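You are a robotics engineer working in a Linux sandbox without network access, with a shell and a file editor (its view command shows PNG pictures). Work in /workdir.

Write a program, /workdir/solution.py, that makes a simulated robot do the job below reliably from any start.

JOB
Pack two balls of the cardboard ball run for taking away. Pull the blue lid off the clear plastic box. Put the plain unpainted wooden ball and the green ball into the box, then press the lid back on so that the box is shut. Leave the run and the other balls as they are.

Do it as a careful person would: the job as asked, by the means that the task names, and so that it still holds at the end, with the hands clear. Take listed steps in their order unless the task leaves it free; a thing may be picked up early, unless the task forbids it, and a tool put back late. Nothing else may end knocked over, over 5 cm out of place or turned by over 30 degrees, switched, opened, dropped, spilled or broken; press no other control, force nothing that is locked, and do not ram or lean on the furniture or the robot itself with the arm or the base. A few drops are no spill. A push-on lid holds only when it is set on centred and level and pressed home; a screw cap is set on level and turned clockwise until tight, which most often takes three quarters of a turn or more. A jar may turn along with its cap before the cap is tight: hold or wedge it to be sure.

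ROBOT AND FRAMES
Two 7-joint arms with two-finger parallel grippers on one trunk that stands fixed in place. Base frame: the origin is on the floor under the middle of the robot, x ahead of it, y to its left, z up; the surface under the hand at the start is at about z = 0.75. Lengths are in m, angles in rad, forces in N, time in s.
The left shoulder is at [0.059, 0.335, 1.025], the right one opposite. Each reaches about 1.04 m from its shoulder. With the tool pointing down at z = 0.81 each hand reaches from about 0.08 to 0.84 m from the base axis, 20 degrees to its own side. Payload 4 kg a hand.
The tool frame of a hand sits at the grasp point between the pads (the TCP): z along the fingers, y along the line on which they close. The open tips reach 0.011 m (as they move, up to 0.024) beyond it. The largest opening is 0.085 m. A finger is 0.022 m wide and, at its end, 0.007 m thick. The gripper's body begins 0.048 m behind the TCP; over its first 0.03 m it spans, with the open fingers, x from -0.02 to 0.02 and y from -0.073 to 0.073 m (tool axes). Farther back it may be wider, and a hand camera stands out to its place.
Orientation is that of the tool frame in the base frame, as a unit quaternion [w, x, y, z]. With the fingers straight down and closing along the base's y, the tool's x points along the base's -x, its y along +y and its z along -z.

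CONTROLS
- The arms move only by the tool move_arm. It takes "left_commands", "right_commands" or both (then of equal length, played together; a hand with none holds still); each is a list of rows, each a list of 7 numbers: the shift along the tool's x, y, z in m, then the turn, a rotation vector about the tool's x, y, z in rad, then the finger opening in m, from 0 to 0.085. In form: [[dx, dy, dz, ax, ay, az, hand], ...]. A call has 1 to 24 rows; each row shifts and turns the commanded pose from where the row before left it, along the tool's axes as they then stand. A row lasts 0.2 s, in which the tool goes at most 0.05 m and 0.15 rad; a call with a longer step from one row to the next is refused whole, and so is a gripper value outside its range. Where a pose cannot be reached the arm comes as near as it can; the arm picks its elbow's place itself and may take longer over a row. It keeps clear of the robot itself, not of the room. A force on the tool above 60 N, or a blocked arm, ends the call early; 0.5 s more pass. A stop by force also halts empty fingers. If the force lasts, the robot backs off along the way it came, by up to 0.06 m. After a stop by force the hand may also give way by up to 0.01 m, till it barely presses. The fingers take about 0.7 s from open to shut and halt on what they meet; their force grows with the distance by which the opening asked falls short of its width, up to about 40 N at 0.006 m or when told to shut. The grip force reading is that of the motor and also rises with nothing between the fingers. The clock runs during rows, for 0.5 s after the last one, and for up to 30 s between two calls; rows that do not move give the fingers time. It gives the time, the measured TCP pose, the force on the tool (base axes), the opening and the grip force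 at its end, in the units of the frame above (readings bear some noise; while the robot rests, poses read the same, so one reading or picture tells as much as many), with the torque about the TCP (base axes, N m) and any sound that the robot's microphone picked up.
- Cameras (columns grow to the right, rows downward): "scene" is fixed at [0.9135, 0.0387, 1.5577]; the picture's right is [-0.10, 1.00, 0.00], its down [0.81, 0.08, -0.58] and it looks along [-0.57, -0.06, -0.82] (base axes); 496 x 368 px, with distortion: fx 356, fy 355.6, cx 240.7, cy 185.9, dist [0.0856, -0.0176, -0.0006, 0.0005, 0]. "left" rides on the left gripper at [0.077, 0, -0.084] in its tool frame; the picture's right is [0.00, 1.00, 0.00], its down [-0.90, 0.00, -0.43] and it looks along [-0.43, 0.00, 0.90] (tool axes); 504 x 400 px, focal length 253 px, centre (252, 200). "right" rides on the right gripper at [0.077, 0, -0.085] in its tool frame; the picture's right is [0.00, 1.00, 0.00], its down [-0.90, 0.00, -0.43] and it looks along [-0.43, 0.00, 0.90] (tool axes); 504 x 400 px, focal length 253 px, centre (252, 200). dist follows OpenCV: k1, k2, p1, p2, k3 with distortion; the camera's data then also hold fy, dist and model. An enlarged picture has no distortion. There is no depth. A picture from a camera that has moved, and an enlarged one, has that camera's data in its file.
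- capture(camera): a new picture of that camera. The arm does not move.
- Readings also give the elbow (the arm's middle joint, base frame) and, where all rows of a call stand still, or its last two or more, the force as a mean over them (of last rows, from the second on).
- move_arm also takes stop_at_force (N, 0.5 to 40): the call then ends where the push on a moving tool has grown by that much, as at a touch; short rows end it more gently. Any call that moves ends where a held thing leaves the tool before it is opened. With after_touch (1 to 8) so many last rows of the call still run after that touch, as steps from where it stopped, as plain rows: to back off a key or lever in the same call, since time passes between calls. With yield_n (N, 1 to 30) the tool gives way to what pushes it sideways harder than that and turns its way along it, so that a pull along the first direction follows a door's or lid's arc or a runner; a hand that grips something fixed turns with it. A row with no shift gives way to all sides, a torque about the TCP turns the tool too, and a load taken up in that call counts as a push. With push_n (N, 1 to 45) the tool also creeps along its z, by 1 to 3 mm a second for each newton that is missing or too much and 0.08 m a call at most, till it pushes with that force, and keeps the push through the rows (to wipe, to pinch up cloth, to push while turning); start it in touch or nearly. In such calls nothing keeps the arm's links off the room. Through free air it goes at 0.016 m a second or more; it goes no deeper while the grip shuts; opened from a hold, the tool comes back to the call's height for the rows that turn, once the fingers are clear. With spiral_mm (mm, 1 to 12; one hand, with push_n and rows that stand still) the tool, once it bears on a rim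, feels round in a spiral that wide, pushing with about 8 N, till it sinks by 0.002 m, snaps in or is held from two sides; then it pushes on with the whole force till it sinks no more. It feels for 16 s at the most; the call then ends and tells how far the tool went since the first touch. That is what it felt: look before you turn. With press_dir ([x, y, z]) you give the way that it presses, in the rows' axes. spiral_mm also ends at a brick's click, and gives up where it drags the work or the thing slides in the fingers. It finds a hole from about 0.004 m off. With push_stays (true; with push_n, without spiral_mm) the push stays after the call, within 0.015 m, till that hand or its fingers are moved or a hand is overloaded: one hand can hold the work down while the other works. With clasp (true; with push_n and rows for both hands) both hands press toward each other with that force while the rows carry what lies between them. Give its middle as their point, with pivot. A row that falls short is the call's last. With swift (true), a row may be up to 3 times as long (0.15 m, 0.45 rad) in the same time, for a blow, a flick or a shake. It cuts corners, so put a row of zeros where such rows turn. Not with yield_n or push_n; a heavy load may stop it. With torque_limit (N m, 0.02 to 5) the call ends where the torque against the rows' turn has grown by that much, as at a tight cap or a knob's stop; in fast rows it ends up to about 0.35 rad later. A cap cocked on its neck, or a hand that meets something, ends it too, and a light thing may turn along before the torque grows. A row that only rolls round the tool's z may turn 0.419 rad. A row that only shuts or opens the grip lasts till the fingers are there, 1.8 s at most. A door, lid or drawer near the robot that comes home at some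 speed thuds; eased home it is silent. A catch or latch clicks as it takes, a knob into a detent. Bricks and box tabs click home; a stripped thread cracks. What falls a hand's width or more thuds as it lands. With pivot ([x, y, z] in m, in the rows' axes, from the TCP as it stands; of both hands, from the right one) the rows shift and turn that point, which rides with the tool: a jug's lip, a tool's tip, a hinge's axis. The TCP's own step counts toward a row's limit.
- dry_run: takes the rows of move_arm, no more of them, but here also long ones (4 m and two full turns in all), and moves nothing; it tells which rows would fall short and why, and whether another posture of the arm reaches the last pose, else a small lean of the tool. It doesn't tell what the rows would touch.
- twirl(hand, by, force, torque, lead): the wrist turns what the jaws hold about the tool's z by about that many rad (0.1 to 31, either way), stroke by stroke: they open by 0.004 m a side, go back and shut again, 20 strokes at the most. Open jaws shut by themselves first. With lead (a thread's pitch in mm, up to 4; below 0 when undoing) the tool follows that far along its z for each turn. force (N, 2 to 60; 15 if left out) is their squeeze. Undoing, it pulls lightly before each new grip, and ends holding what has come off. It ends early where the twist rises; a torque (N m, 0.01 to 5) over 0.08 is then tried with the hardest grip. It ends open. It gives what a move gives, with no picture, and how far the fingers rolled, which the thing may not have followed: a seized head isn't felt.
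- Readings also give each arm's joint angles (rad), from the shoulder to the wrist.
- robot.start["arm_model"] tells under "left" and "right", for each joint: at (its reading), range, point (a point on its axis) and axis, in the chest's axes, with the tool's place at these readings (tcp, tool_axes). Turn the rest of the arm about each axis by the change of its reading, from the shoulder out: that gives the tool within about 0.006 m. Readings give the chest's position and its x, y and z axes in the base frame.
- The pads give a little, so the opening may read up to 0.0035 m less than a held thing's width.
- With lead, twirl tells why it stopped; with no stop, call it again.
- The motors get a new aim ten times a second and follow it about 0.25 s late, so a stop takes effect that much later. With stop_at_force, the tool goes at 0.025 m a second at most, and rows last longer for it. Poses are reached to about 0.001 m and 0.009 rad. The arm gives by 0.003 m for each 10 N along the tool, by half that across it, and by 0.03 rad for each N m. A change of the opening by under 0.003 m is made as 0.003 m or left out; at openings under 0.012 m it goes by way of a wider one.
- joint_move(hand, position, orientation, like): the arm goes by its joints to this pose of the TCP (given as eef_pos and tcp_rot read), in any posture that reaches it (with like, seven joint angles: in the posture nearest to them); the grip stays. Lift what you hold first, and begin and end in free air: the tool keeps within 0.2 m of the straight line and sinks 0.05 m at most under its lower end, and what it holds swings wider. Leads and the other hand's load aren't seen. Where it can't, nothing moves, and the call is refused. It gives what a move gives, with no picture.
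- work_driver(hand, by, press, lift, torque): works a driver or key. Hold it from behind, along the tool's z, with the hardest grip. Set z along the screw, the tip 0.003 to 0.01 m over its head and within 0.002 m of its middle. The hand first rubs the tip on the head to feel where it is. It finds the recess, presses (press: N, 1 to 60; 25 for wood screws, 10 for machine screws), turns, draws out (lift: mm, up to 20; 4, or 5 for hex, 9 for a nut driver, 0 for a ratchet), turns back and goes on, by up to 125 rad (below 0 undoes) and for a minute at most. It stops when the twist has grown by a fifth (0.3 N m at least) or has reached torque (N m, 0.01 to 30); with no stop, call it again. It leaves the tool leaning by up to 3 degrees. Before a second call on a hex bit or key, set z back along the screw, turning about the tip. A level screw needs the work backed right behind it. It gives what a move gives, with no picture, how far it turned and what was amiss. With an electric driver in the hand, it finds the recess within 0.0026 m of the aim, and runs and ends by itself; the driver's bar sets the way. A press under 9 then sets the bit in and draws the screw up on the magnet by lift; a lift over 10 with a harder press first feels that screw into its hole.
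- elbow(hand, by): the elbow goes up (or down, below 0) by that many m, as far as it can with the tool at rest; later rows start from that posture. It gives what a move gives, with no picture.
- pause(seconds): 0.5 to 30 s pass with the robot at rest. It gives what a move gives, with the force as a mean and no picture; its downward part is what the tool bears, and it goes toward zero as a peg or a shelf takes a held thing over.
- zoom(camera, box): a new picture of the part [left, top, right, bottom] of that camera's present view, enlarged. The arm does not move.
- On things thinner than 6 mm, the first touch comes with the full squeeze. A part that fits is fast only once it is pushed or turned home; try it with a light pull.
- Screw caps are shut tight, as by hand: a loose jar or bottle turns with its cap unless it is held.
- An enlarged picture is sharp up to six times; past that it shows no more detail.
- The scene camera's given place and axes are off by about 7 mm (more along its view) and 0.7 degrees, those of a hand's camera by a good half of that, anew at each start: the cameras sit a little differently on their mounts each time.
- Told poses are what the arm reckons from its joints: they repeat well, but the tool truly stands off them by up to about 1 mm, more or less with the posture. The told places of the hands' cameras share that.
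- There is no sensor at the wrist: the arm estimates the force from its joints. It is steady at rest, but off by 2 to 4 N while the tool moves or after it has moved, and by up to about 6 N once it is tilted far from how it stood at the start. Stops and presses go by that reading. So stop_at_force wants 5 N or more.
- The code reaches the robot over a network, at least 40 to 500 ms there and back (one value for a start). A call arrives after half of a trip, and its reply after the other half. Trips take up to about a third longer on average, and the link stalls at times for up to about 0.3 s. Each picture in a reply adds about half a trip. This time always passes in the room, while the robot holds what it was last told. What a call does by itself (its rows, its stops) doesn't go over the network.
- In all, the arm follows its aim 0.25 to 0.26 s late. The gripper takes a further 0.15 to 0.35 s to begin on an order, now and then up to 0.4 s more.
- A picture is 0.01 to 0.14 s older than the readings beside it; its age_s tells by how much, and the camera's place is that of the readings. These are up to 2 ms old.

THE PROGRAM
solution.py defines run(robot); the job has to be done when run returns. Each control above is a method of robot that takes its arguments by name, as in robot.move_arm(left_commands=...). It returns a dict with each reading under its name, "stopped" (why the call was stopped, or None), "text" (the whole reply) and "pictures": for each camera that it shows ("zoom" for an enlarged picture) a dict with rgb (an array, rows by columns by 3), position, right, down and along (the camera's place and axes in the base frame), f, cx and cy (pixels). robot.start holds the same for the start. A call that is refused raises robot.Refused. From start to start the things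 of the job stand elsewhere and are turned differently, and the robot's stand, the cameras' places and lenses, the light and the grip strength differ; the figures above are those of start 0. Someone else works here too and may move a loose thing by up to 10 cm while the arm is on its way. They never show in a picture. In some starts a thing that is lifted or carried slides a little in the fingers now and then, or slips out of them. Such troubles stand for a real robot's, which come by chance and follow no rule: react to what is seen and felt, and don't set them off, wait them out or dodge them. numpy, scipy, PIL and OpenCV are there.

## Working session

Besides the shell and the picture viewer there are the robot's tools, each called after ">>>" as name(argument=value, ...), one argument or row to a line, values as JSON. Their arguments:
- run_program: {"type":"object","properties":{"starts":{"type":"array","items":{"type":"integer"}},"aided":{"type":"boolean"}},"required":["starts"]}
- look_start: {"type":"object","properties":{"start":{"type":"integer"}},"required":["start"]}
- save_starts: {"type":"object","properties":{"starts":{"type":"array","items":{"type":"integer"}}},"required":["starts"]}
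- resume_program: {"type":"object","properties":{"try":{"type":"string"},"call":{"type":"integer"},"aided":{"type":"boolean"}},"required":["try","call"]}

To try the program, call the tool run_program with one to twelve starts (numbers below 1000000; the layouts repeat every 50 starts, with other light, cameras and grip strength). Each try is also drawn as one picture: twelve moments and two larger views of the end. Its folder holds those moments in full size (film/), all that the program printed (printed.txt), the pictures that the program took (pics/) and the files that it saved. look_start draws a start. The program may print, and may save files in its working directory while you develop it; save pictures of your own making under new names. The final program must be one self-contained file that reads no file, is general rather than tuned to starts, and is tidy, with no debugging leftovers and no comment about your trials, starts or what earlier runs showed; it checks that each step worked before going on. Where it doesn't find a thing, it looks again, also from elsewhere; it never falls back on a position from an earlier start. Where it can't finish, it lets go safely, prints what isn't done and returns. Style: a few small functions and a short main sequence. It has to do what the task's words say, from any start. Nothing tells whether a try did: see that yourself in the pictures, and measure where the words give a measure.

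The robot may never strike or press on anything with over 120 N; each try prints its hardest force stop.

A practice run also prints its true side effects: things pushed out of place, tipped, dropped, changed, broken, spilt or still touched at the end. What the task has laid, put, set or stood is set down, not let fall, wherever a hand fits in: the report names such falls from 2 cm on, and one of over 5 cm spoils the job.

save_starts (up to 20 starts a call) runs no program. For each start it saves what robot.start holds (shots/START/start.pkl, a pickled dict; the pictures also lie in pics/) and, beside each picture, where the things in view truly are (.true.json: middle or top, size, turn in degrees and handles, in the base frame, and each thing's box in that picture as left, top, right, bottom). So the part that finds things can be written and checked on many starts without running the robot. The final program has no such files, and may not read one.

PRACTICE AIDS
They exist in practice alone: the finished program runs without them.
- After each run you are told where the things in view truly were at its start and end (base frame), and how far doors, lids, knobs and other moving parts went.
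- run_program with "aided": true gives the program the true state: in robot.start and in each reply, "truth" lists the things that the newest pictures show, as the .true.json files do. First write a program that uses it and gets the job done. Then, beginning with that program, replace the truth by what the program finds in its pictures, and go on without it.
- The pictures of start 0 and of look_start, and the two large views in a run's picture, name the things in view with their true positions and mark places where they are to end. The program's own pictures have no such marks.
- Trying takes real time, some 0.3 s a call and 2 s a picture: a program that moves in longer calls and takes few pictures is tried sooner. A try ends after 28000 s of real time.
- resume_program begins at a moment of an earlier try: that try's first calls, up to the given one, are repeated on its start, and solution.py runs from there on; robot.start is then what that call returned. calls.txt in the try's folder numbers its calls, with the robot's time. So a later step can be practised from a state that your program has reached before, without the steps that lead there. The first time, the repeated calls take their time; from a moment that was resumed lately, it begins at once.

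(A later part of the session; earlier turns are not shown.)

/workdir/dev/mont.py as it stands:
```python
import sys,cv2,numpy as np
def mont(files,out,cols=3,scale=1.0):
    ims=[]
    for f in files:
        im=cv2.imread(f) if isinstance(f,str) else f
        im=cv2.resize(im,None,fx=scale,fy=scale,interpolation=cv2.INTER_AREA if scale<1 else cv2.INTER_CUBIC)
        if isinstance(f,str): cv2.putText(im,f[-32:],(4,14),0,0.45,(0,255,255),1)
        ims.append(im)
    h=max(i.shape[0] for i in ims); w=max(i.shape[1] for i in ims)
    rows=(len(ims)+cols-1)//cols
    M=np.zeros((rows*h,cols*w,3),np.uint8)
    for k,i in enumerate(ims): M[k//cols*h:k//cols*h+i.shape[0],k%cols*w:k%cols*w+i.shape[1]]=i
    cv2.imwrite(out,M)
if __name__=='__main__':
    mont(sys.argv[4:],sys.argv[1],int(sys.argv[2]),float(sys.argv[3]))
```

View /workdir/view/a.png

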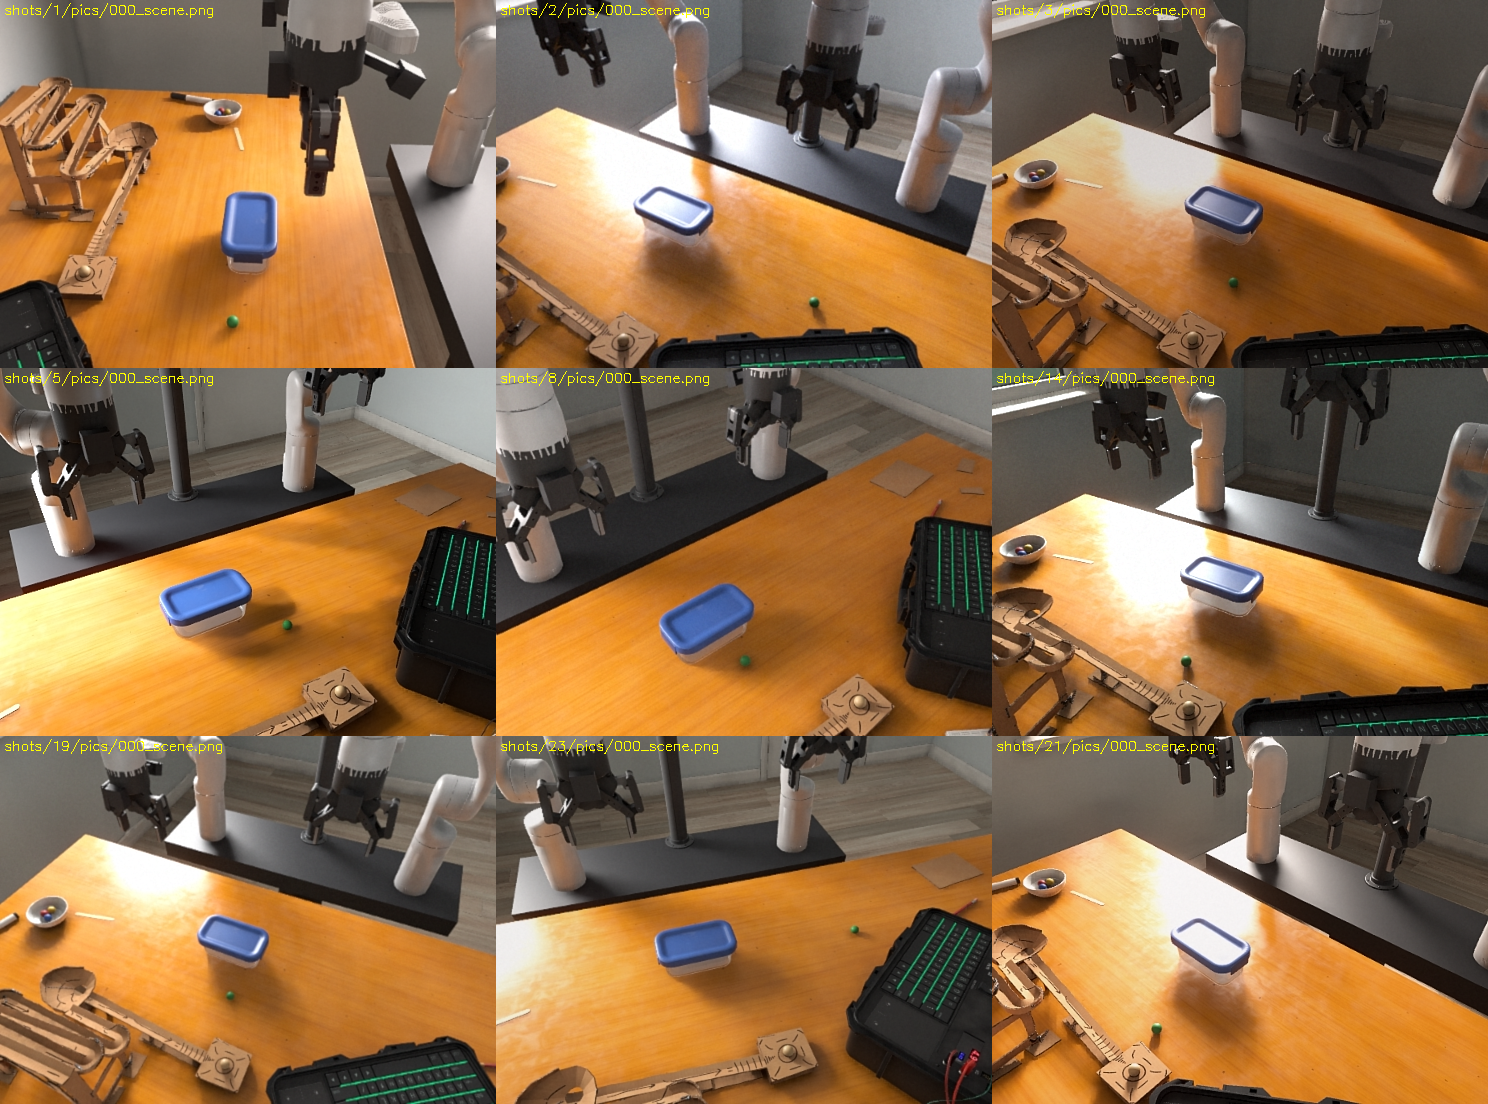

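View /workdir/view/b.png

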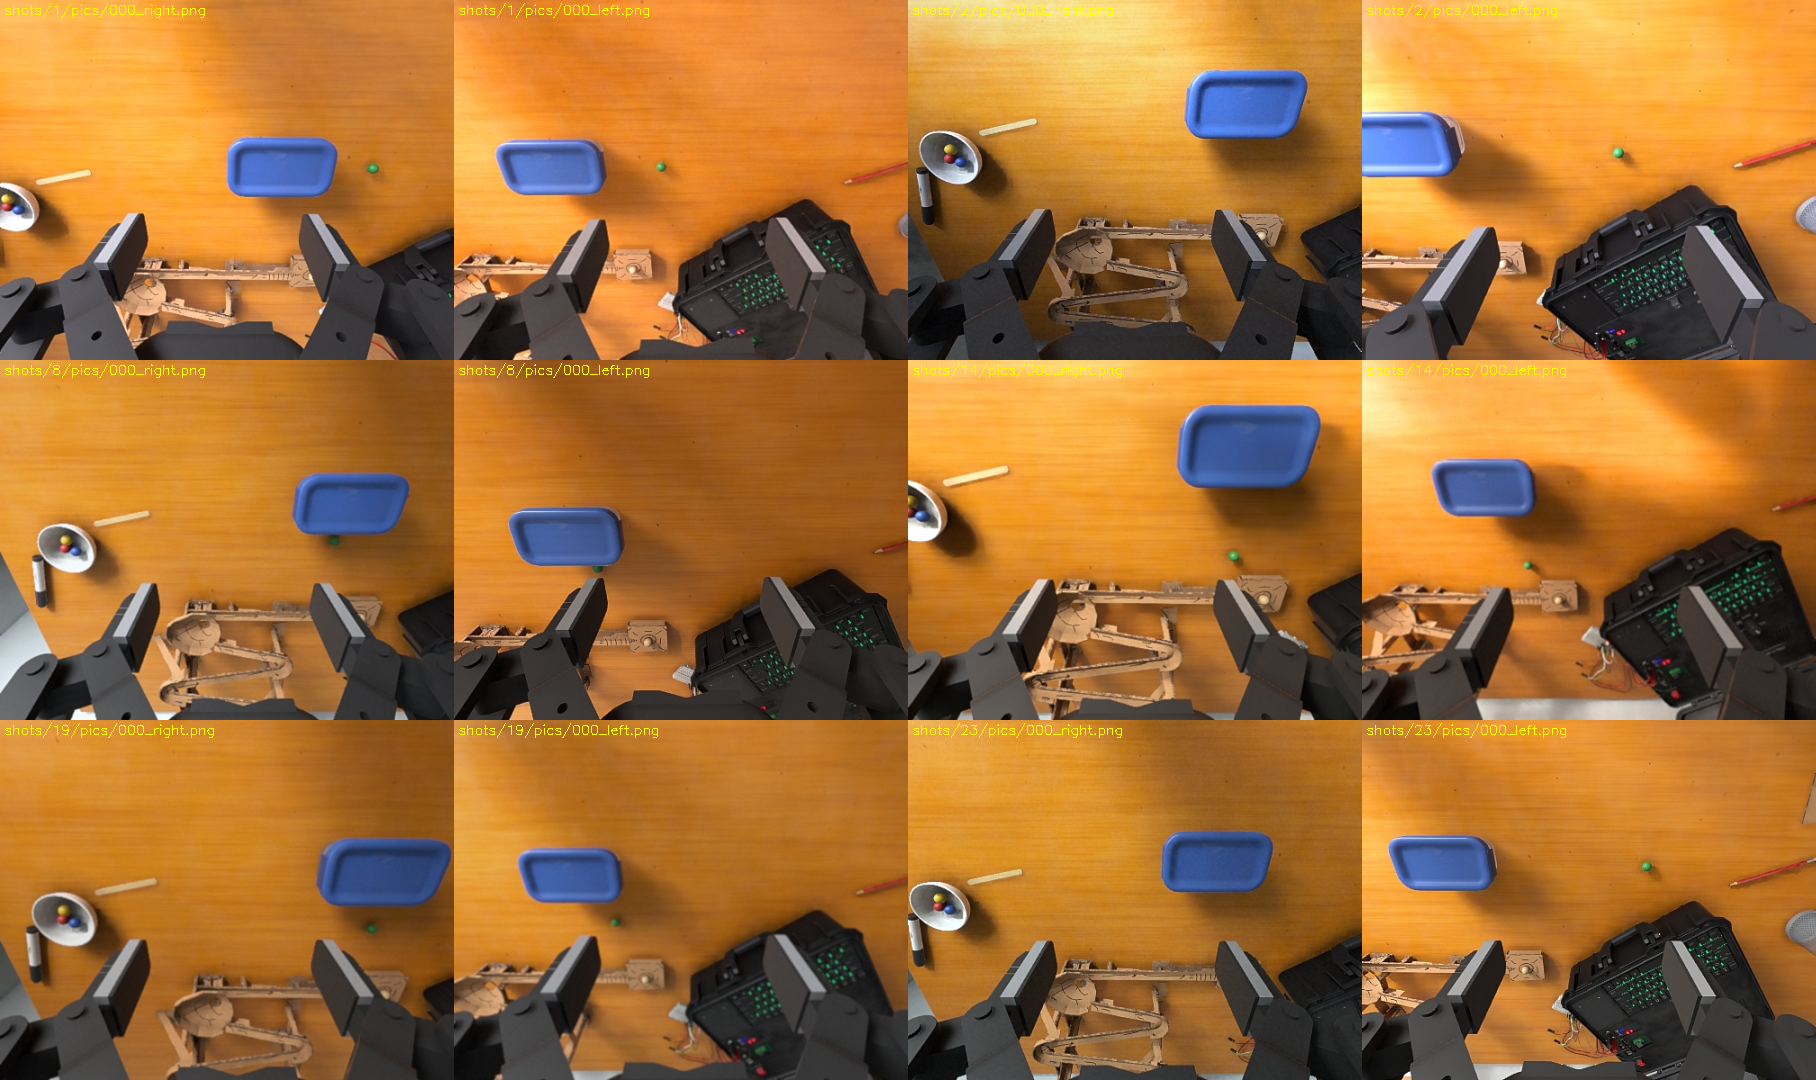

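```bash
cd /workdir; cat > dev/lib.py <<'E'
import numpy as np, cv2
from scipy.spatial.transform import Rotation as Rot, Slerp

def rot_of(q):
    return Rot.from_quat([q[1], q[2], q[3], q[0]]).as_matrix()
def quat_of(R):
    x,y,z,w=Rot.from_matrix(R).as_quat(); return [float(w),float(x),float(y),float(z)]
def unit(v):
    v=np.asarray(v,float); return v/np.linalg.norm(v)
def frame(z,x):
    z=unit(z); x=unit(np.asarray(x,float)-np.dot(x,z)*z); return np.column_stack([x,np.cross(z,x),z])
DOWN=frame([0,0,-1],[-1,0,0])
def yawed(a): return Rot.from_euler('z',a).as_matrix()@DOWN

class Bot:
    def __init__(s,robot):
        s.r=robot; s.last=robot.start
        s.grip={h:min(0.085,robot.start[h+'_grip_width']) for h in('left','right')}
    def pose(s,h): return np.array(s.last[h+'_eef_pos']),rot_of(s.last[h+'_tcp_rot'])
    def rows(s,h,p,R,grip,step,turn,frm=None):
        p0,R0=frm or s.pose(h)
        if R is None: R=R0
        rv=Rot.from_matrix(R0.T@R).as_rotvec()
        n=int(max(1,np.ceil(np.linalg.norm(p-p0)/step),np.ceil(np.linalg.norm(rv)/turn)))
        out=[]; Rk=R0
        for k in range(n):
            out.append([*map(float,Rk.T@(p-p0)/n),*map(float,rv/n),float(grip)])
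            Rk=Rk@Rot.from_rotvec(rv/n).as_matrix()
        return out
    def send(s,h,rows,**kw):
        for i in range(0,len(rows),24):
            s.last=s.r.move_arm(**{h+'_commands':rows[i:i+24]},**kw)
            if s.last['stopped']: break
        return s.last
    def go(s,h,p,R=None,grip=None,step=0.04,turn=0.13,**kw):
        if grip is not None: s.grip[h]=grip
        r=s.send(h,s.rows(h,np.array(p,float),R,s.grip[h],step,turn),**kw)
        s.show(h,'go',p); return r
    def jaws(s,h,g):
        s.grip[h]=g; r=s.send(h,[[0,0,0,0,0,0,g]]); s.show(h,'jaws'); return r
    def jm(s,h,p,R,**kw):
        s.last=s.r.joint_move(hand=h,position=list(map(float,p)),orientation=quat_of(R),**kw); s.show(h,'jm',p); return s.last
    def show(s,h,tag,p=None):
        l=s.last
        print(f"t={l['time_s']:.1f} {h} {tag} want={None if p is None else np.round(p,4)} pos={np.round(l[h+'_eef_pos'],4)} F={np.round(l[h+'_ft_force'],1)} T={np.round(l[h+'_ft_torque'],2)} w={l[h+'_grip_width']:.4f} gf={l[h+'_grip_force']:.1f} stop={l['stopped']}", [x for x in l['text'].split('\n') if 'sound' in x.lower() or 'hear' in x.lower()])
def proj(pic,P):
    d=np.asarray(P,float)-pic['position']
    z=d@pic['along']
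    return np.stack([pic['cx']+pic['f']*(d@pic['right'])/z, pic['cy']+pic['f']*(d@pic['down'])/z],-1)
def zoom_at(b,cam,pic,P,half):
    u,v=proj(pic,P); H,W=pic['rgb'].shape[:2]
    l=int(np.clip(u-half,0,W-2*half)); hv=int(half*0.8); t=int(np.clip(v-hv,0,H-2*hv))
    return b.r.zoom(camera=cam,box=[l,t,l+2*half,t+2*hv])['pictures']['zoom']
def truth(r,name):
    for t in r.get('truth',[]):
        if t['name']==name: return t
E
cat > dev/e1.py <<'E'
def run(robot):
    b=Bot(robot)
    print(robot.start['truth'][:4])
    c=np.array([0.45,-0.1,0.80])
    sc=robot.start['pictures']['scene']
    zoom_at(b,'scene',sc,c,50)
    zoom_at(b,'scene',sc,[0.724,0.007,0.778],42)
    b.go('left',[0.43,0.3,1.05])
    r=b.go('right',[0.45,-0.1,0.92],DOWN)
    print(r['text'], r['pictures'].keys())
    robot.capture(camera='right')
    # look at the short end from the right
    R=frame([0,np.cos(0.2),-np.sin(0.2)],[0,0,1])
    b.go('right',[0.45,-0.26,0.95],yawed(np.pi/2))
    R=frame([0,np.cos(0.1),-np.sin(0.1)],[0,0,1])
    b.go('right',[0.45,-0.26,0.90],R)
    b.go('right',[0.45,-0.26,0.83],R)
    p=robot.capture(camera='right')['pictures']['right']
    zoom_at(b,'right',p,c+[0,-0.08,0],100)
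    b.go('right',[0.45,-0.30,0.95],R)
    b.go('right',[0.45,-0.30,1.0],DOWN)
    b.go('left',[0.70,0.007,0.90],DOWN)
    p=robot.capture(camera='left')['pictures']['left']
    zoom_at(b,'left',p,[0.724,0.007,0.778],80)
E
cat dev/lib.py dev/e1.py > solution.py
```

```text
(no output)
```

>>> run_program(
  starts=[0],
  aided=true,
)

```text
start 0: the program ran to its end; ended at 22 s after 15 calls; force stops 0; side effects: none; picture: runs/003_start0/film.png
truly, at the start (base frame, m): stock box middle [0.45, -0.1, 0.78], turned -90.0 degrees; wooden ball middle [0.724, 0.007, 0.778], turned -90.0 degrees; green ball middle [0.465, 0.065, 0.759], turned -75.0 degrees; lid middle [0.45, -0.1, 0.809], turned -90.0 degrees; space key middle [0.625, 0.304, 0.854], slid to -0.0 (shut 0.0, open 0.002); left arrow key middle [0.661, 0.253, 0.854], slid to -0.0 (shut 0.0, open 0.002); alt key middle [0.589, 0.356, 0.854], slid to -0.0 (shut 0.0, open 0.002); up arrow key middle [0.673, 0.236, 0.854], slid to -0.0 (shut 0.0, open 0.002); fn key middle [0.577, 0.373, 0.854], slid to -0.0 (shut 0.0, open 0.002); down arrow key middle [0.685, 0.219, 0.854], slid to -0.0 (shut 0.0, open 0.002); N key middle [0.652, 0.306, 0.854], slid to -0.0 (shut 0.0, open 0.002); B key middle [0.642, 0.319, 0.854], slid to -0.0 (shut 0.0, open 0.002); M key middle [0.661, 0.292, 0.854], slid to -0.0 (shut 0.0, open 0.002); V key middle [0.633, 0.333, 0.854], slid to -0.0 (shut 0.0, open 0.002); ctrl key middle [0.565, 0.39, 0.854], slid to -0.0 (shut 0.0, open 0.002); comma key middle [0.671, 0.278, 0.854], slid to -0.0 (shut 0.0, open 0.002)
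truly, at the end (base frame, m): stock box middle [0.45, -0.1, 0.78], turned -90.0 degrees; wooden ball middle [0.724, 0.007, 0.778], turned -90.0 degrees; right arrow key middle [0.696, 0.202, 0.854], slid to -0.0 (shut 0.0, open 0.002); down arrow key middle [0.685, 0.219, 0.854], slid to -0.0 (shut 0.0, open 0.002); right shift key middle [0.708, 0.225, 0.854], slid to -0.0 (shut 0.0, open 0.002); enter key middle [0.729, 0.235, 0.854], slid to -0.0 (shut 0.0, open 0.002); up arrow key middle [0.673, 0.236, 0.854], slid to -0.0 (shut 0.0, open 0.002); backslash key middle [0.751, 0.243, 0.854], slid to -0.0 (shut 0.0, open 0.002); slash key middle [0.69, 0.251, 0.854], slid to -0.0 (shut 0.0, open 0.002); short black jumper wire middle [0.893, 0.13, 0.81]; short white jumper wire middle [0.891, 0.128, 0.798]; left arrow key middle [0.661, 0.253, 0.854], slid to -0.0 (shut 0.0, open 0.002); apostrophe key middle [0.713, 0.257, 0.854], slid to -0.0 (shut 0.0, open 0.002); breadboard middle [0.878, 0.108, 0.762], turned -123.0 degrees; short green jumper wire middle [0.897, 0.123, 0.79]; short green jumper wire middle [0.899, 0.115, 0.784]
truly, parts that move: space key slides from 0 (shut) to 2 (open) mm: -0 at the start, -0 to -0 on the way, -0 at the end; left arrow key slides from 0 (shut) to 2 (open) mm: -0 at the start, -0 to -0 on the way, -0 at the end; alt key slides from 0 (shut) to 2 (open) mm: -0 at the start, -0 to -0 on the way, -0 at the end; up arrow key slides from 0 (shut) to 2 (open) mm: -0 at the start, -0 to -0 on the way, -0 at the end; fn key slides from 0 (shut) to 2 (open) mm: -0 at the start, -0 to -0 on the way, -0 at the end; down arrow key slides from 0 (shut) to 2 (open) mm: -0 at the start, -0 to -0 on the way, -0 at the end; N key slides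 from 0 (shut) to 2 (open) mm: -0 at the start, -0 to -0 on the way, -0 at the end; B key slides from 0 (shut) to 2 (open) mm: -0 at the start, -0 to -0 on the way, -0 at the end
[{'name': 'stock box', 'centre': [0.45, -0.1, 0.78], 'size': [0.162, 0.09, 0.061], 'yaw': -90.0, 'tilt': 0, 'foot_top_z': [0.75, 0.811]}, {'name': 'wooden ball', 'centre': [0.724, 0.007, 0.778], 'size': [0.019, 0.019, 0.019], 'yaw': -90.0, 'tilt': 61, 'foot_top_z': [0.762, 0.794]}, {'name': 'green ball', 'centre': [0.465, 0.065, 0.759], 'size': [0.019, 0.019, 0.019], 'yaw': -75.0, 'tilt': 0, 'foot_top_z': [0.75, 0.769]}, {'name': 'lid', 'centre': [0.45, -0.1, 0.809], 'size': [0.17, 0.098, 0.017], 'yaw': -90.0, 'tilt': 0, 'foot_top_z': [0.801, 0.818]}]
t=1.6 left go want=[0.43 0.3  1.05] pos=[0.4294 0.2991 1.0498] F=[0.4 0.  0. ] T=[-0.03 -0.2  -0.06] w=0.0853 gf=0.0 stop=None []
t=3.5 right go want=[ 0.45 -0.1   0.92] pos=[ 0.4498 -0.0992  0.9193] F=[ 0.1  0.4 -1.9] T=[-0.18  0.08  0.06] w=0.0853 gf=0.0 stop=None []
time_s: 3.5
left_eef_pos: [0.4295, 0.2993, 1.0498]
left_tcp_rot: [0.0, 0.0, 1.0, 0.0]
left_ft_force: [-0.8, 0.8, -0.4]
left_ft_torque: [-0.2, -0.24, 0.04]
left_grip_width: 0.0853
left_grip_force: 0.1
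left_joint angles: [-0.74, 0.319, -1.086, 1.648, 0.288, 1.351, 2.752]
left_elbow: [0.148, 0.422, 1.426]
right_eef_pos: [0.4498, -0.0992, 0.9193]
right_tcp_rot: [0.0, -0.001, 1.0, -0.001]
right_ft_force: [0.1, 0.4, -1.9]
right_ft_torque: [-0.18, 0.08, 0.06]
right_grip_width: 0.0853
right_grip_force: 0.0
right_joint angles: [0.056, 0.586, -0.74, 1.662, 0.44, 1.07, 2.215]
right_elbow: [0.2892, -0.3241, 1.3781]
right joints allow a turn about the tool's z of: [6.283, -1.396]
chest position: [-0.0002, 0.0001, 1.0249]
chest axes: [[1.0, 0.0, 0.0], [0.0, 1.0, 0.0], [0.0, 0.0, 1.0]] dict_keys([])
t=6.7 right go want=[ 0.45 -0.26  0.95] pos=[ 0.4495 -0.2436  0.9469] F=[ 0.7  1.1 -1.5] T=[-0.15  0.1  -0.1 ] w=0.0853 gf=0.0 stop=None []
t=12.1 right go want=[ 0.45 -0.26  0.9 ] pos=[ 0.4507 -0.2603  0.9   ] F=[-0.7 -0.7 -0.7] T=[ 0.08  0.25 -0.15] w=0.0853 gf=0.0 stop=None []
t=13.1 right go want=[ 0.45 -0.26  0.83] pos=[ 0.4498 -0.2604  0.8292] F=[-1.5  0.  -0.3] T=[-0.1   0.24 -0.18] w=0.0853 gf=0.1 stop=None []
t=14.6 right go want=[ 0.45 -0.3   0.95] pos=[ 0.4505 -0.2997  0.951 ] F=[-0.6 -0.3 -1.9] T=[ 0.09  0.06 -0.24] w=0.0853 gf=0.0 stop=None []
t=18.5 right go want=[ 0.45 -0.3   1.  ] pos=[ 0.4506 -0.3     0.9998] F=[ 1.5  0.5 -1.5] T=[-0.05  0.13 -0.32] w=0.0853 gf=0.1 stop=None []
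t=21.8 left go want=[0.7   0.007 0.9  ] pos=[0.6964 0.0115 0.9019] F=[-0.2  0.9 -1.9] T=[-0.36 -0.06 -0.21] w=0.0853 gf=0.1 stop=None []
```

```bash
cd /workdir; ls runs/003_start0 runs/003_start0/*/; cat runs/003_start0/calls.txt | cut -c1-200; python3 dev/mont.py view/a.png 3 1.2 $(ls runs/003_start0/pics/*.png | grep -v 000_)
```

```text
runs/003_start0:
calls.txt
film
film.png
pics
printed.txt
solution.py

runs/003_start0/film/:
00_0s.png
01_0s.png
02_7s.png
03_7s.png
04_7s.png
05_12s.png
06_12s.png
07_18s.png
08_18s.png
09_18s.png
10_22s.png
11_22s.png

runs/003_start0/pics/:
000_left.json
000_left.png
000_right.json
000_right.png
000_scene.json
000_scene.png
001_zoom.json
001_zoom.png
002_zoom.json
002_zoom.png
005_right.json
005_right.png
011_right.json
011_right.png
012_zoom.json
012_zoom.png
017_left.json
017_left.png
018_zoom.json
018_zoom.png
1 0.1 s zoom
2 0.1 s zoom
3 1.6 s move_arm
4 3.5 s move_arm
5 3.5 s capture
6 6.7 s move_arm
7 12.1 s move_arm
8 13.1 s move_arm
9 13.1 s capture
10 13.2 s zoom
11 14.6 s move_arm
12 18.5 s move_arm
13 21.8 s move_arm
14 21.8 s capture
15 21.9 s zoom
```

View /workdir/view/a.png

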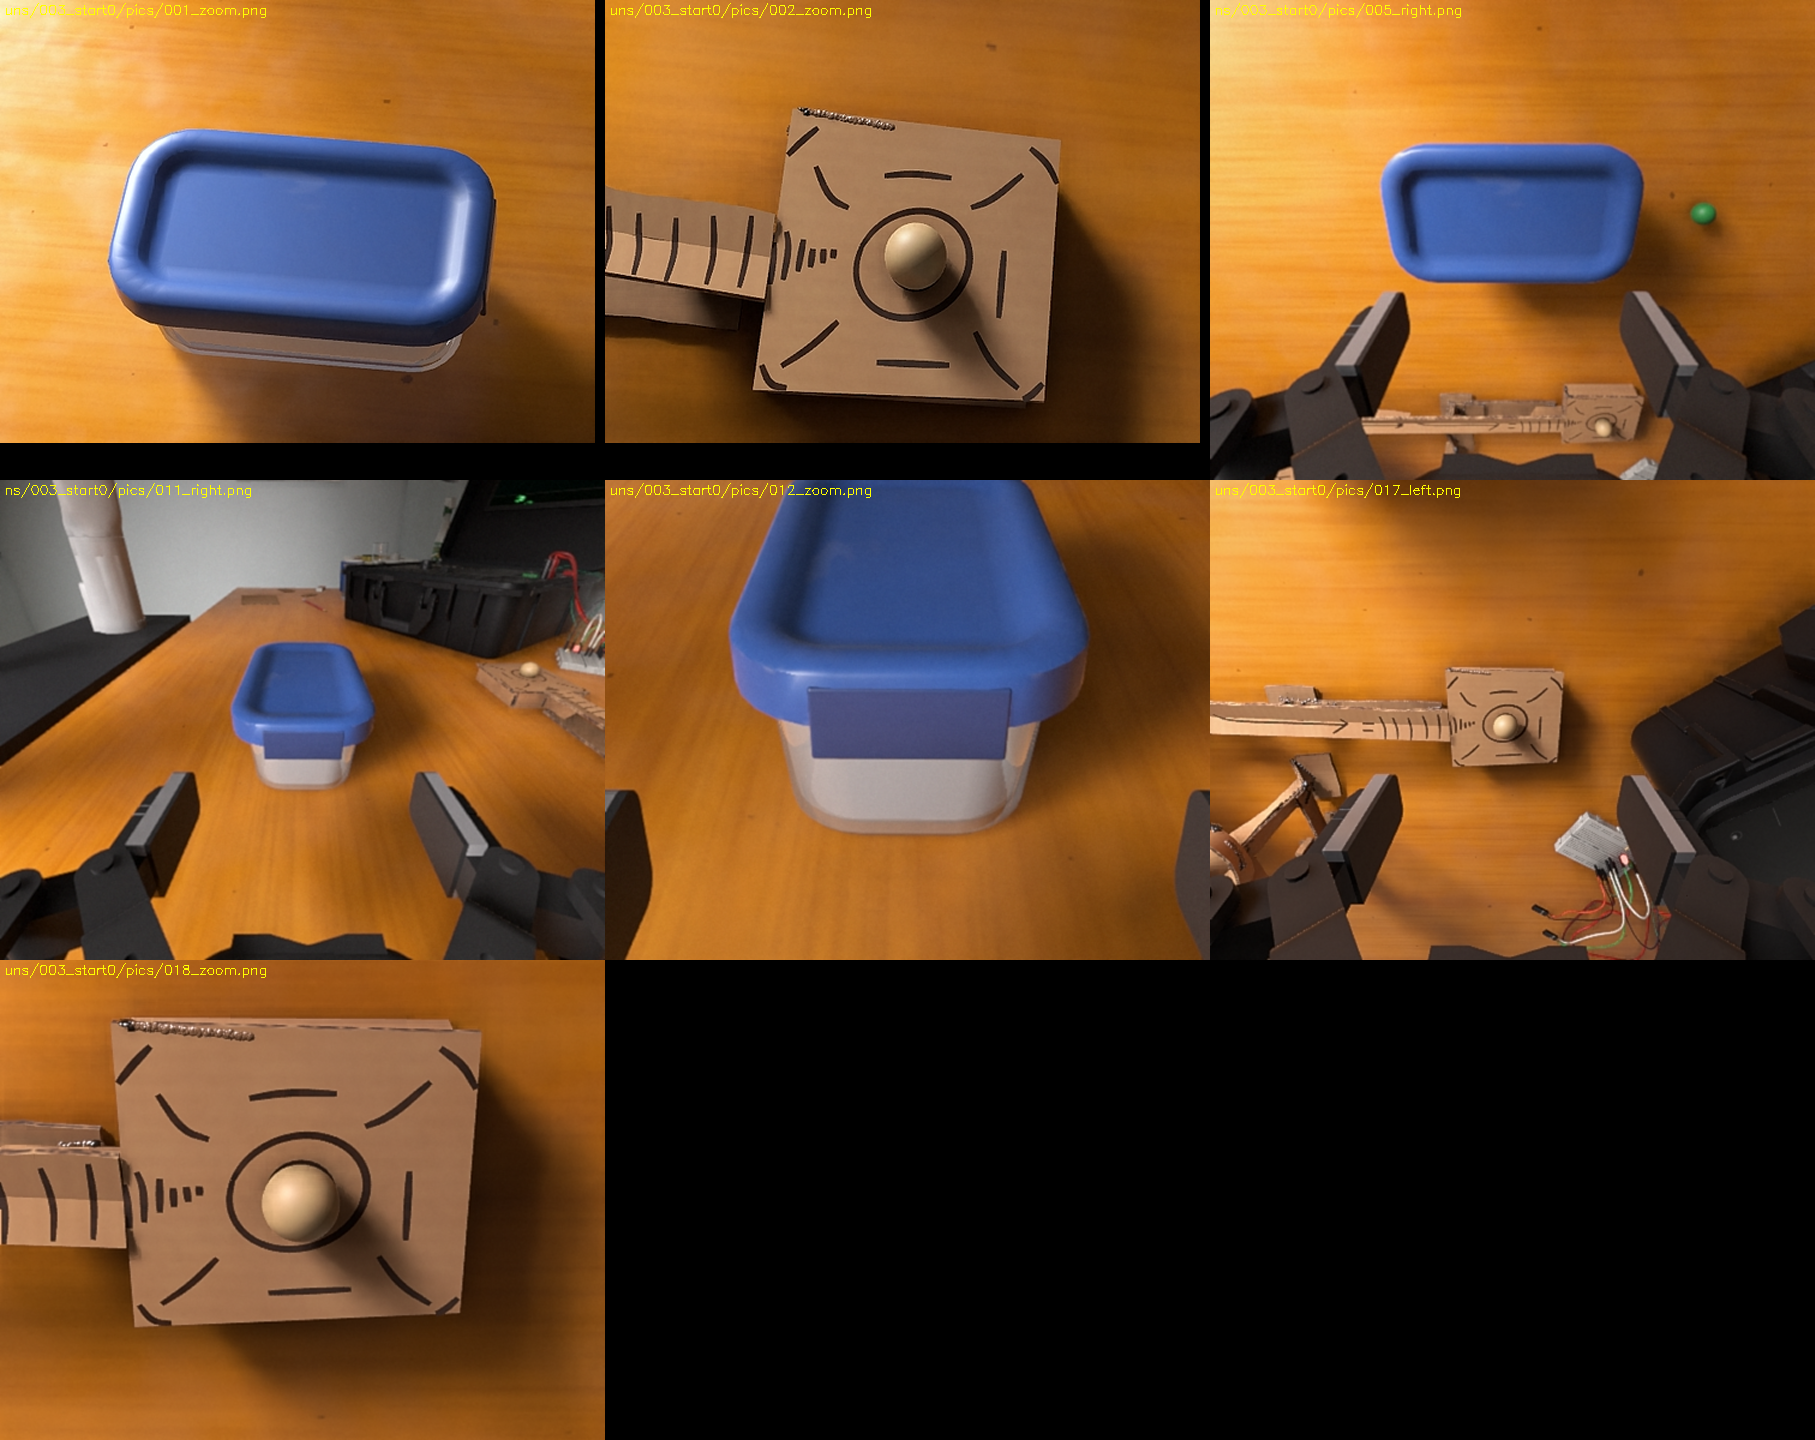

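```bash
cd /workdir; cat > dev/e2.py <<'E'
def run(robot):
    b=Bot(robot)
    c=np.array([0.45,-0.1,0.80])
    b.go('left',[0.43,0.3,1.05])
    b.go('right',[0.45,-0.1,0.90],DOWN,grip=0.0)
    # table reference
    for (x,y,z0,z1) in [(0.45,-0.25,0.785,0.75),(0.45,-0.1,0.85,0.81),(0.45,-0.1-0.06,0.85,0.81),(0.45,-0.1-0.065,0.85,0.81),(0.45,-0.1-0.075,0.85,0.81),(0.45-0.04,-0.1,0.85,0.81)]:
        b.go('right',[x,y,0.86],DOWN)
        b.go('right',[x,y,z0],DOWN)
        r=b.go('right',[x,y,z1],DOWN,step=0.003,stop_at_force=6)
        print('   ',r['text'].split('\n')[0:2])
        b.go('right',[x,y,0.86],DOWN)
    b.go('right',[0.45,-0.3,1.0],DOWN,grip=0.085)
    R=frame([0,1,0],[0,0,-1])
    try:
        b.jm('right',[0.45,-0.25,0.98],R)
        b.go('right',[0.45,-0.25,0.875],R)
        p=robot.capture(camera='right')['pictures']['right']
        zoom_at(b,'right',p,c+[0,-0.08,-0.01],110)
        robot.capture(camera='scene')
    except robot.Refused as e: print(e)
E
cat dev/lib.py dev/e2.py > solution.py
```

```text
(no output)
```

>>> run_program(
  starts=[0],
  aided=true,
)

```text
start 0: the program ran to its end; ended at 43 s after 32 calls; force stops 0; side effects: none; picture: runs/004_start0/film.png
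truly, at the start (base frame, m): stock box middle [0.45, -0.1, 0.78], turned -90.0 degrees; wooden ball middle [0.724, 0.007, 0.778], turned -90.0 degrees; green ball middle [0.465, 0.065, 0.759], turned -75.0 degrees; lid middle [0.45, -0.1, 0.809], turned -90.0 degrees; space key middle [0.625, 0.304, 0.854], slid to -0.0 (shut 0.0, open 0.002); left arrow key middle [0.661, 0.253, 0.854], slid to -0.0 (shut 0.0, open 0.002); alt key middle [0.589, 0.356, 0.854], slid to -0.0 (shut 0.0, open 0.002); up arrow key middle [0.673, 0.236, 0.854], slid to -0.0 (shut 0.0, open 0.002); fn key middle [0.577, 0.373, 0.854], slid to -0.0 (shut 0.0, open 0.002); down arrow key middle [0.685, 0.219, 0.854], slid to -0.0 (shut 0.0, open 0.002); N key middle [0.652, 0.306, 0.854], slid to -0.0 (shut 0.0, open 0.002); B key middle [0.642, 0.319, 0.854], slid to -0.0 (shut 0.0, open 0.002); M key middle [0.661, 0.292, 0.854], slid to -0.0 (shut 0.0, open 0.002); V key middle [0.633, 0.333, 0.854], slid to -0.0 (shut 0.0, open 0.002); ctrl key middle [0.565, 0.39, 0.854], slid to -0.0 (shut 0.0, open 0.002); comma key middle [0.671, 0.278, 0.854], slid to -0.0 (shut 0.0, open 0.002)
truly, at the end (base frame, m): stock box middle [0.45, -0.1, 0.78], turned -90.0 degrees; wooden ball middle [0.724, 0.007, 0.778], turned -90.0 degrees; green ball middle [0.465, 0.065, 0.759], turned -75.0 degrees; lid middle [0.45, -0.1, 0.809], turned -90.0 degrees; ctrl key middle [0.565, 0.39, 0.854], slid to -0.0 (shut 0.0, open 0.002); fn key middle [0.577, 0.373, 0.854], slid to -0.0 (shut 0.0, open 0.002); alt key middle [0.589, 0.356, 0.854], slid to -0.0 (shut 0.0, open 0.002); left shift key middle [0.588, 0.396, 0.854], slid to -0.0 (shut 0.0, open 0.002); Z key middle [0.604, 0.374, 0.854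], slid to -0.0 (shut 0.0, open 0.002); X key middle [0.613, 0.36, 0.854], slid to -0.0 (shut 0.0, open 0.002); space key middle [0.625, 0.304, 0.854], slid to -0.0 (shut 0.0, open 0.002); C key middle [0.623, 0.346, 0.854], slid to -0.0 (shut 0.0, open 0.002); craft stick middle [0.495, -0.5, 0.751], turned -78.0 degrees; V key middle [0.633, 0.333, 0.854], slid to -0.0 (shut 0.0, open 0.002); caps key middle [0.605, 0.412, 0.854], slid to -0.0 (shut 0.0, open 0.002); A key middle [0.618, 0.394, 0.854], slid to -0.0 (shut 0.0, open 0.002)
truly, parts that move: space key slides from 0 (shut) to 2 (open) mm: -0 at the start, -0 to -0 on the way, -0 at the end; left arrow key slides from 0 (shut) to 2 (open) mm: -0 at the start, -0 to -0 on the way, -0 at the end; alt key slides from 0 (shut) to 2 (open) mm: -0 at the start, -0 to -0 on the way, -0 at the end; up arrow key slides from 0 (shut) to 2 (open) mm: -0 at the start, -0 to -0 on the way, -0 at the end; fn key slides from 0 (shut) to 2 (open) mm: -0 at the start, -0 to -0 on the way, -0 at the end; down arrow key slides from 0 (shut) to 2 (open) mm: -0 at the start, -0 to -0 on the way, -0 at the end; N key slides from 0 (shut) to 2 (open) mm: -0 at the start, -0 to -0 on the way, -0 at the end; B key slides from 0 (shut) to 2 (open) mm: -0 at the start, -0 to -0 on the way, -0 at the end
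[ 0.45  -0.165  0.81 ] pos=[ 0.4505 -0.1655  0.8376] F=[ 1.9 -1.3 -1. ] T=[ 0.06  0.38 -0.16] w=0.0000 gf=30.0 stop=stopped in row 6 (right hand): the force on the tool changed by as much as was asked; the commanded pose now lies on the row's line, as far along as the tool got []
    ['time_s: 21.1', 'left_eef_pos: [0.4299, 0.2997, 1.0501]']
t=21.9 right go want=[ 0.45  -0.165  0.86 ] pos=[ 0.4498 -0.1641  0.8602] F=[-0.4  1.2 -2.3] T=[-0.17 -0.09 -0.19] w=0.0000 gf=32.6 stop=None []
t=22.7 right go want=[ 0.45  -0.175  0.86 ] pos=[ 0.4493 -0.1744  0.8598] F=[ 2.1  1.8 -1.3] T=[-0.14  0.24 -0.16] w=0.0000 gf=32.0 stop=None []
t=23.4 right go want=[ 0.45  -0.175  0.85 ] pos=[ 0.4506 -0.1759  0.8498] F=[ 1.5  1.1 -1.4] T=[-0.13  0.18 -0.02] w=0.0000 gf=32.4 stop=None []
t=24.9 right go want=[ 0.45  -0.175  0.81 ] pos=[ 0.4505 -0.1755  0.8415] F=[ 2.   3.3 -0.7] T=[-0.37  0.35 -0.05] w=0.0000 gf=32.9 stop=stopped in row 5 (right hand): the force on the tool changed by as much as was asked; the commanded pose now lies on the row's line, as far along as the tool got []
    ['time_s: 24.9', 'left_eef_pos: [0.4299, 0.2997, 1.0501]']
t=25.7 right go want=[ 0.45  -0.175  0.86 ] pos=[ 0.4506 -0.1747  0.8593] F=[ 0.6 -2.5 -2.5] T=[ 0.45  0.15 -0.12] w=0.0000 gf=32.1 stop=None []
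t=26.9 right go want=[ 0.41 -0.1   0.86] pos=[ 0.4099 -0.1001  0.8604] F=[ 2.3 -0.8 -2.4] T=[ 0.09  0.44 -0.1 ] w=0.0000 gf=32.2 stop=None []
t=27.6 right go want=[ 0.41 -0.1   0.85] pos=[ 0.4101 -0.0999  0.8499] F=[ 2.5  1.  -2.4] T=[-0.22  0.43 -0.09] w=0.0000 gf=31.7 stop=None []
t=29.1 right go want=[ 0.41 -0.1   0.81] pos=[ 0.4099 -0.1005  0.8415] F=[0.9 0.4 0. ] T=[-0.13  0.18 -0.1 ] w=0.0000 gf=29.6 stop=stopped in row 5 (right hand): the force on the tool changed by as much as was asked; the commanded pose now lies on the row's line, as far along as the tool got []
    ['time_s: 29.1', 'left_eef_pos: [0.4299, 0.2997, 1.0501]']
t=29.9 right go want=[ 0.41 -0.1   0.86] pos=[ 0.4099 -0.0993  0.8596] F=[ 1.6  1.7 -2.3] T=[-0.26  0.33 -0.18] w=0.0000 gf=31.8 stop=None []
t=31.9 right go want=[ 0.45 -0.3   1.  ] pos=[ 0.4496 -0.301   1.0005] F=[ 2.1  1.8 -1.3] T=[-0.26  0.24 -0.19] w=0.0853 gf=0.1 stop=None []
t=41.7 right jm want=[ 0.45 -0.25  0.98] pos=[ 0.4501 -0.2499  0.9796] F=[-1.4 -1.7 -3.4] T=[ 0.29  0.37 -0.39] w=0.0853 gf=0.2 stop=None []
t=42.9 right go want=[ 0.45  -0.25   0.875] pos=[ 0.4504 -0.2498  0.8752] F=[-0.7 -1.8 -2.1] T=[ 0.12  0.3  -0.23] w=0.0853 gf=0.1 stop=None []
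```

```bash
cd /workdir; grep "stopped in" runs/004_start0/printed.txt | cut -c1-130; python3 dev/mont.py view/a.png 3 1.25 $(ls runs/004_start0/pics/*.png | grep -v 000_)
```

```text
t=7.5 right go want=[ 0.45 -0.25  0.75] pos=[ 0.4501 -0.2502  0.7738] F=[ 0.4  0.7 -0.4] T=[-0.01  0.13 -0.11] w=0.0000 gf=31.7 st
t=12.7 right go want=[ 0.45 -0.1   0.81] pos=[ 0.4497 -0.1002  0.8379] F=[1.5 0.8 0.5] T=[-0.03  0.09  0.02] w=0.0000 gf=30.2 stop
t=17.1 right go want=[ 0.45 -0.16  0.81] pos=[ 0.4494 -0.1599  0.8376] F=[ 2.4 -2.1  1.2] T=[ 0.17  0.21 -0.1 ] w=0.0000 gf=29.5 s
t=21.1 right go want=[ 0.45  -0.165  0.81 ] pos=[ 0.4505 -0.1655  0.8376] F=[ 1.9 -1.3 -1. ] T=[ 0.06  0.38 -0.16] w=0.0000 gf=30.
t=24.9 right go want=[ 0.45  -0.175  0.81 ] pos=[ 0.4505 -0.1755  0.8415] F=[ 2.   3.3 -0.7] T=[-0.37  0.35 -0.05] w=0.0000 gf=32.
t=29.1 right go want=[ 0.41 -0.1   0.81] pos=[ 0.4099 -0.1005  0.8415] F=[0.9 0.4 0. ] T=[-0.13  0.18 -0.1 ] w=0.0000 gf=29.6 stop
```

View /workdir/view/a.png

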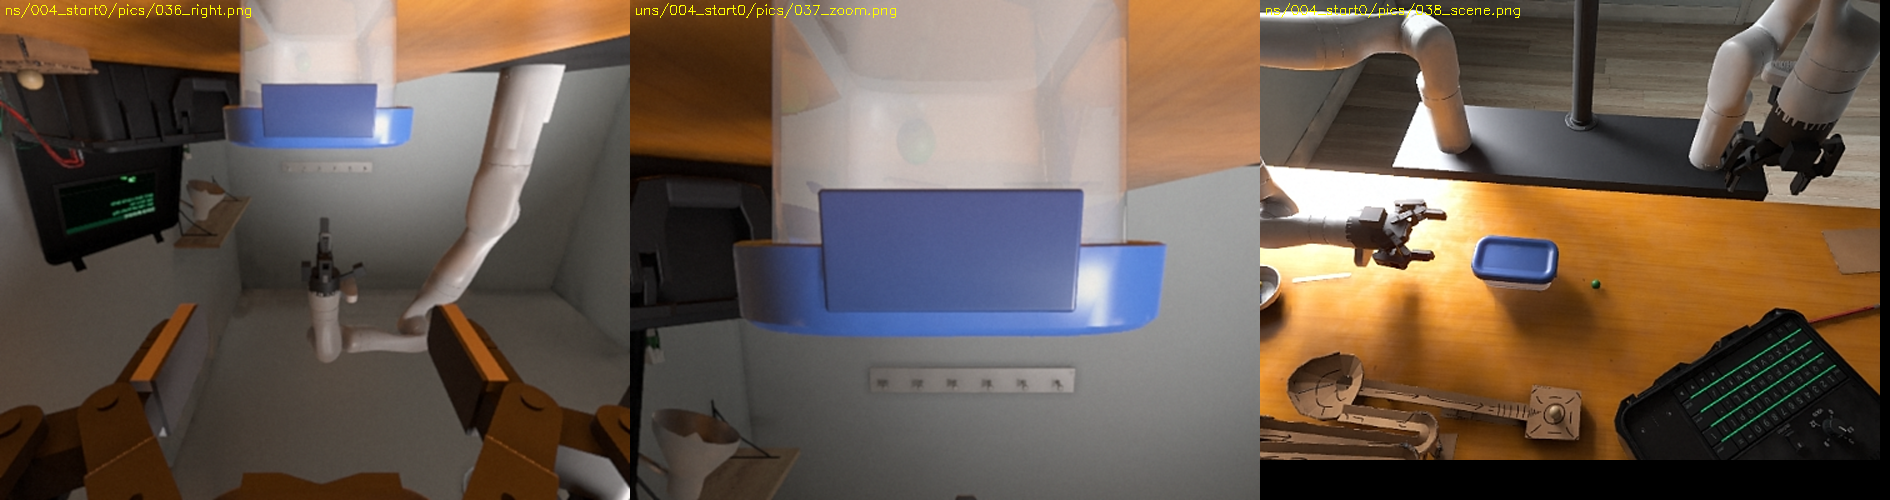

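```bash
cd /workdir; cat >> dev/lib.py <<'E'
def tell(b,P=(0.45,-0.1,0.8),half=70,names=('stock box','lid','green ball','wooden ball')):
    sc=b.r.start['pictures'].get('scene')
    if sc is None:
        sc=b.r.capture(camera='scene')['pictures']['scene']; b.r.start['pictures']['scene']=sc
    u,v=proj(sc,P); H,W=sc['rgb'].shape[:2]
    l=int(np.clip(u-half,0,W-2*half)); hv=int(half*0.75); t=int(np.clip(v-hv,0,H-2*hv))
    r=b.r.zoom(camera='scene',box=[l,t,l+2*half,t+2*hv])
    print('    TRUTH',[(t['name'],t['centre'],t['yaw'],t['tilt']) for t in r.get('truth',[]) if t['name'] in names])
E
sed -i "s/stop={l\['stopped'\]}\"/stop={(l['stopped'] or '')[:70]}\"/" dev/lib.py
cat > dev/e3.py <<'E'
def run(robot):
    b=Bot(robot)
    b.go('left',[0.43,0.3,1.05])
    R=yawed(-np.pi/2)
    b.go('right',[0.407,-0.1,0.90],R,grip=0.032)
    b.go('right',[0.407,-0.1,0.85],R)
    b.go('right',[0.407,-0.1,0.83],R,step=0.003,stop_at_force=6)
    p,_=b.pose('right')
    b.go('right',p+[0,0,0.0008],R)
    robot.capture(camera='right')
    b.jaws('right',0.0)
    b.last=robot.pause(seconds=1); b.show('right','pause')
    tell(b)
    for dz in (0.003,0.006,0.01,0.02,0.04):
        b.go('right',p+[0,0,dz],R,step=0.002)
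        b.last=robot.pause(seconds=0.5); b.show('right','pause')
        tell(b)
    robot.capture(camera='right')
E
cat dev/lib.py dev/e3.py > solution.py
```

```text
(no output)
```

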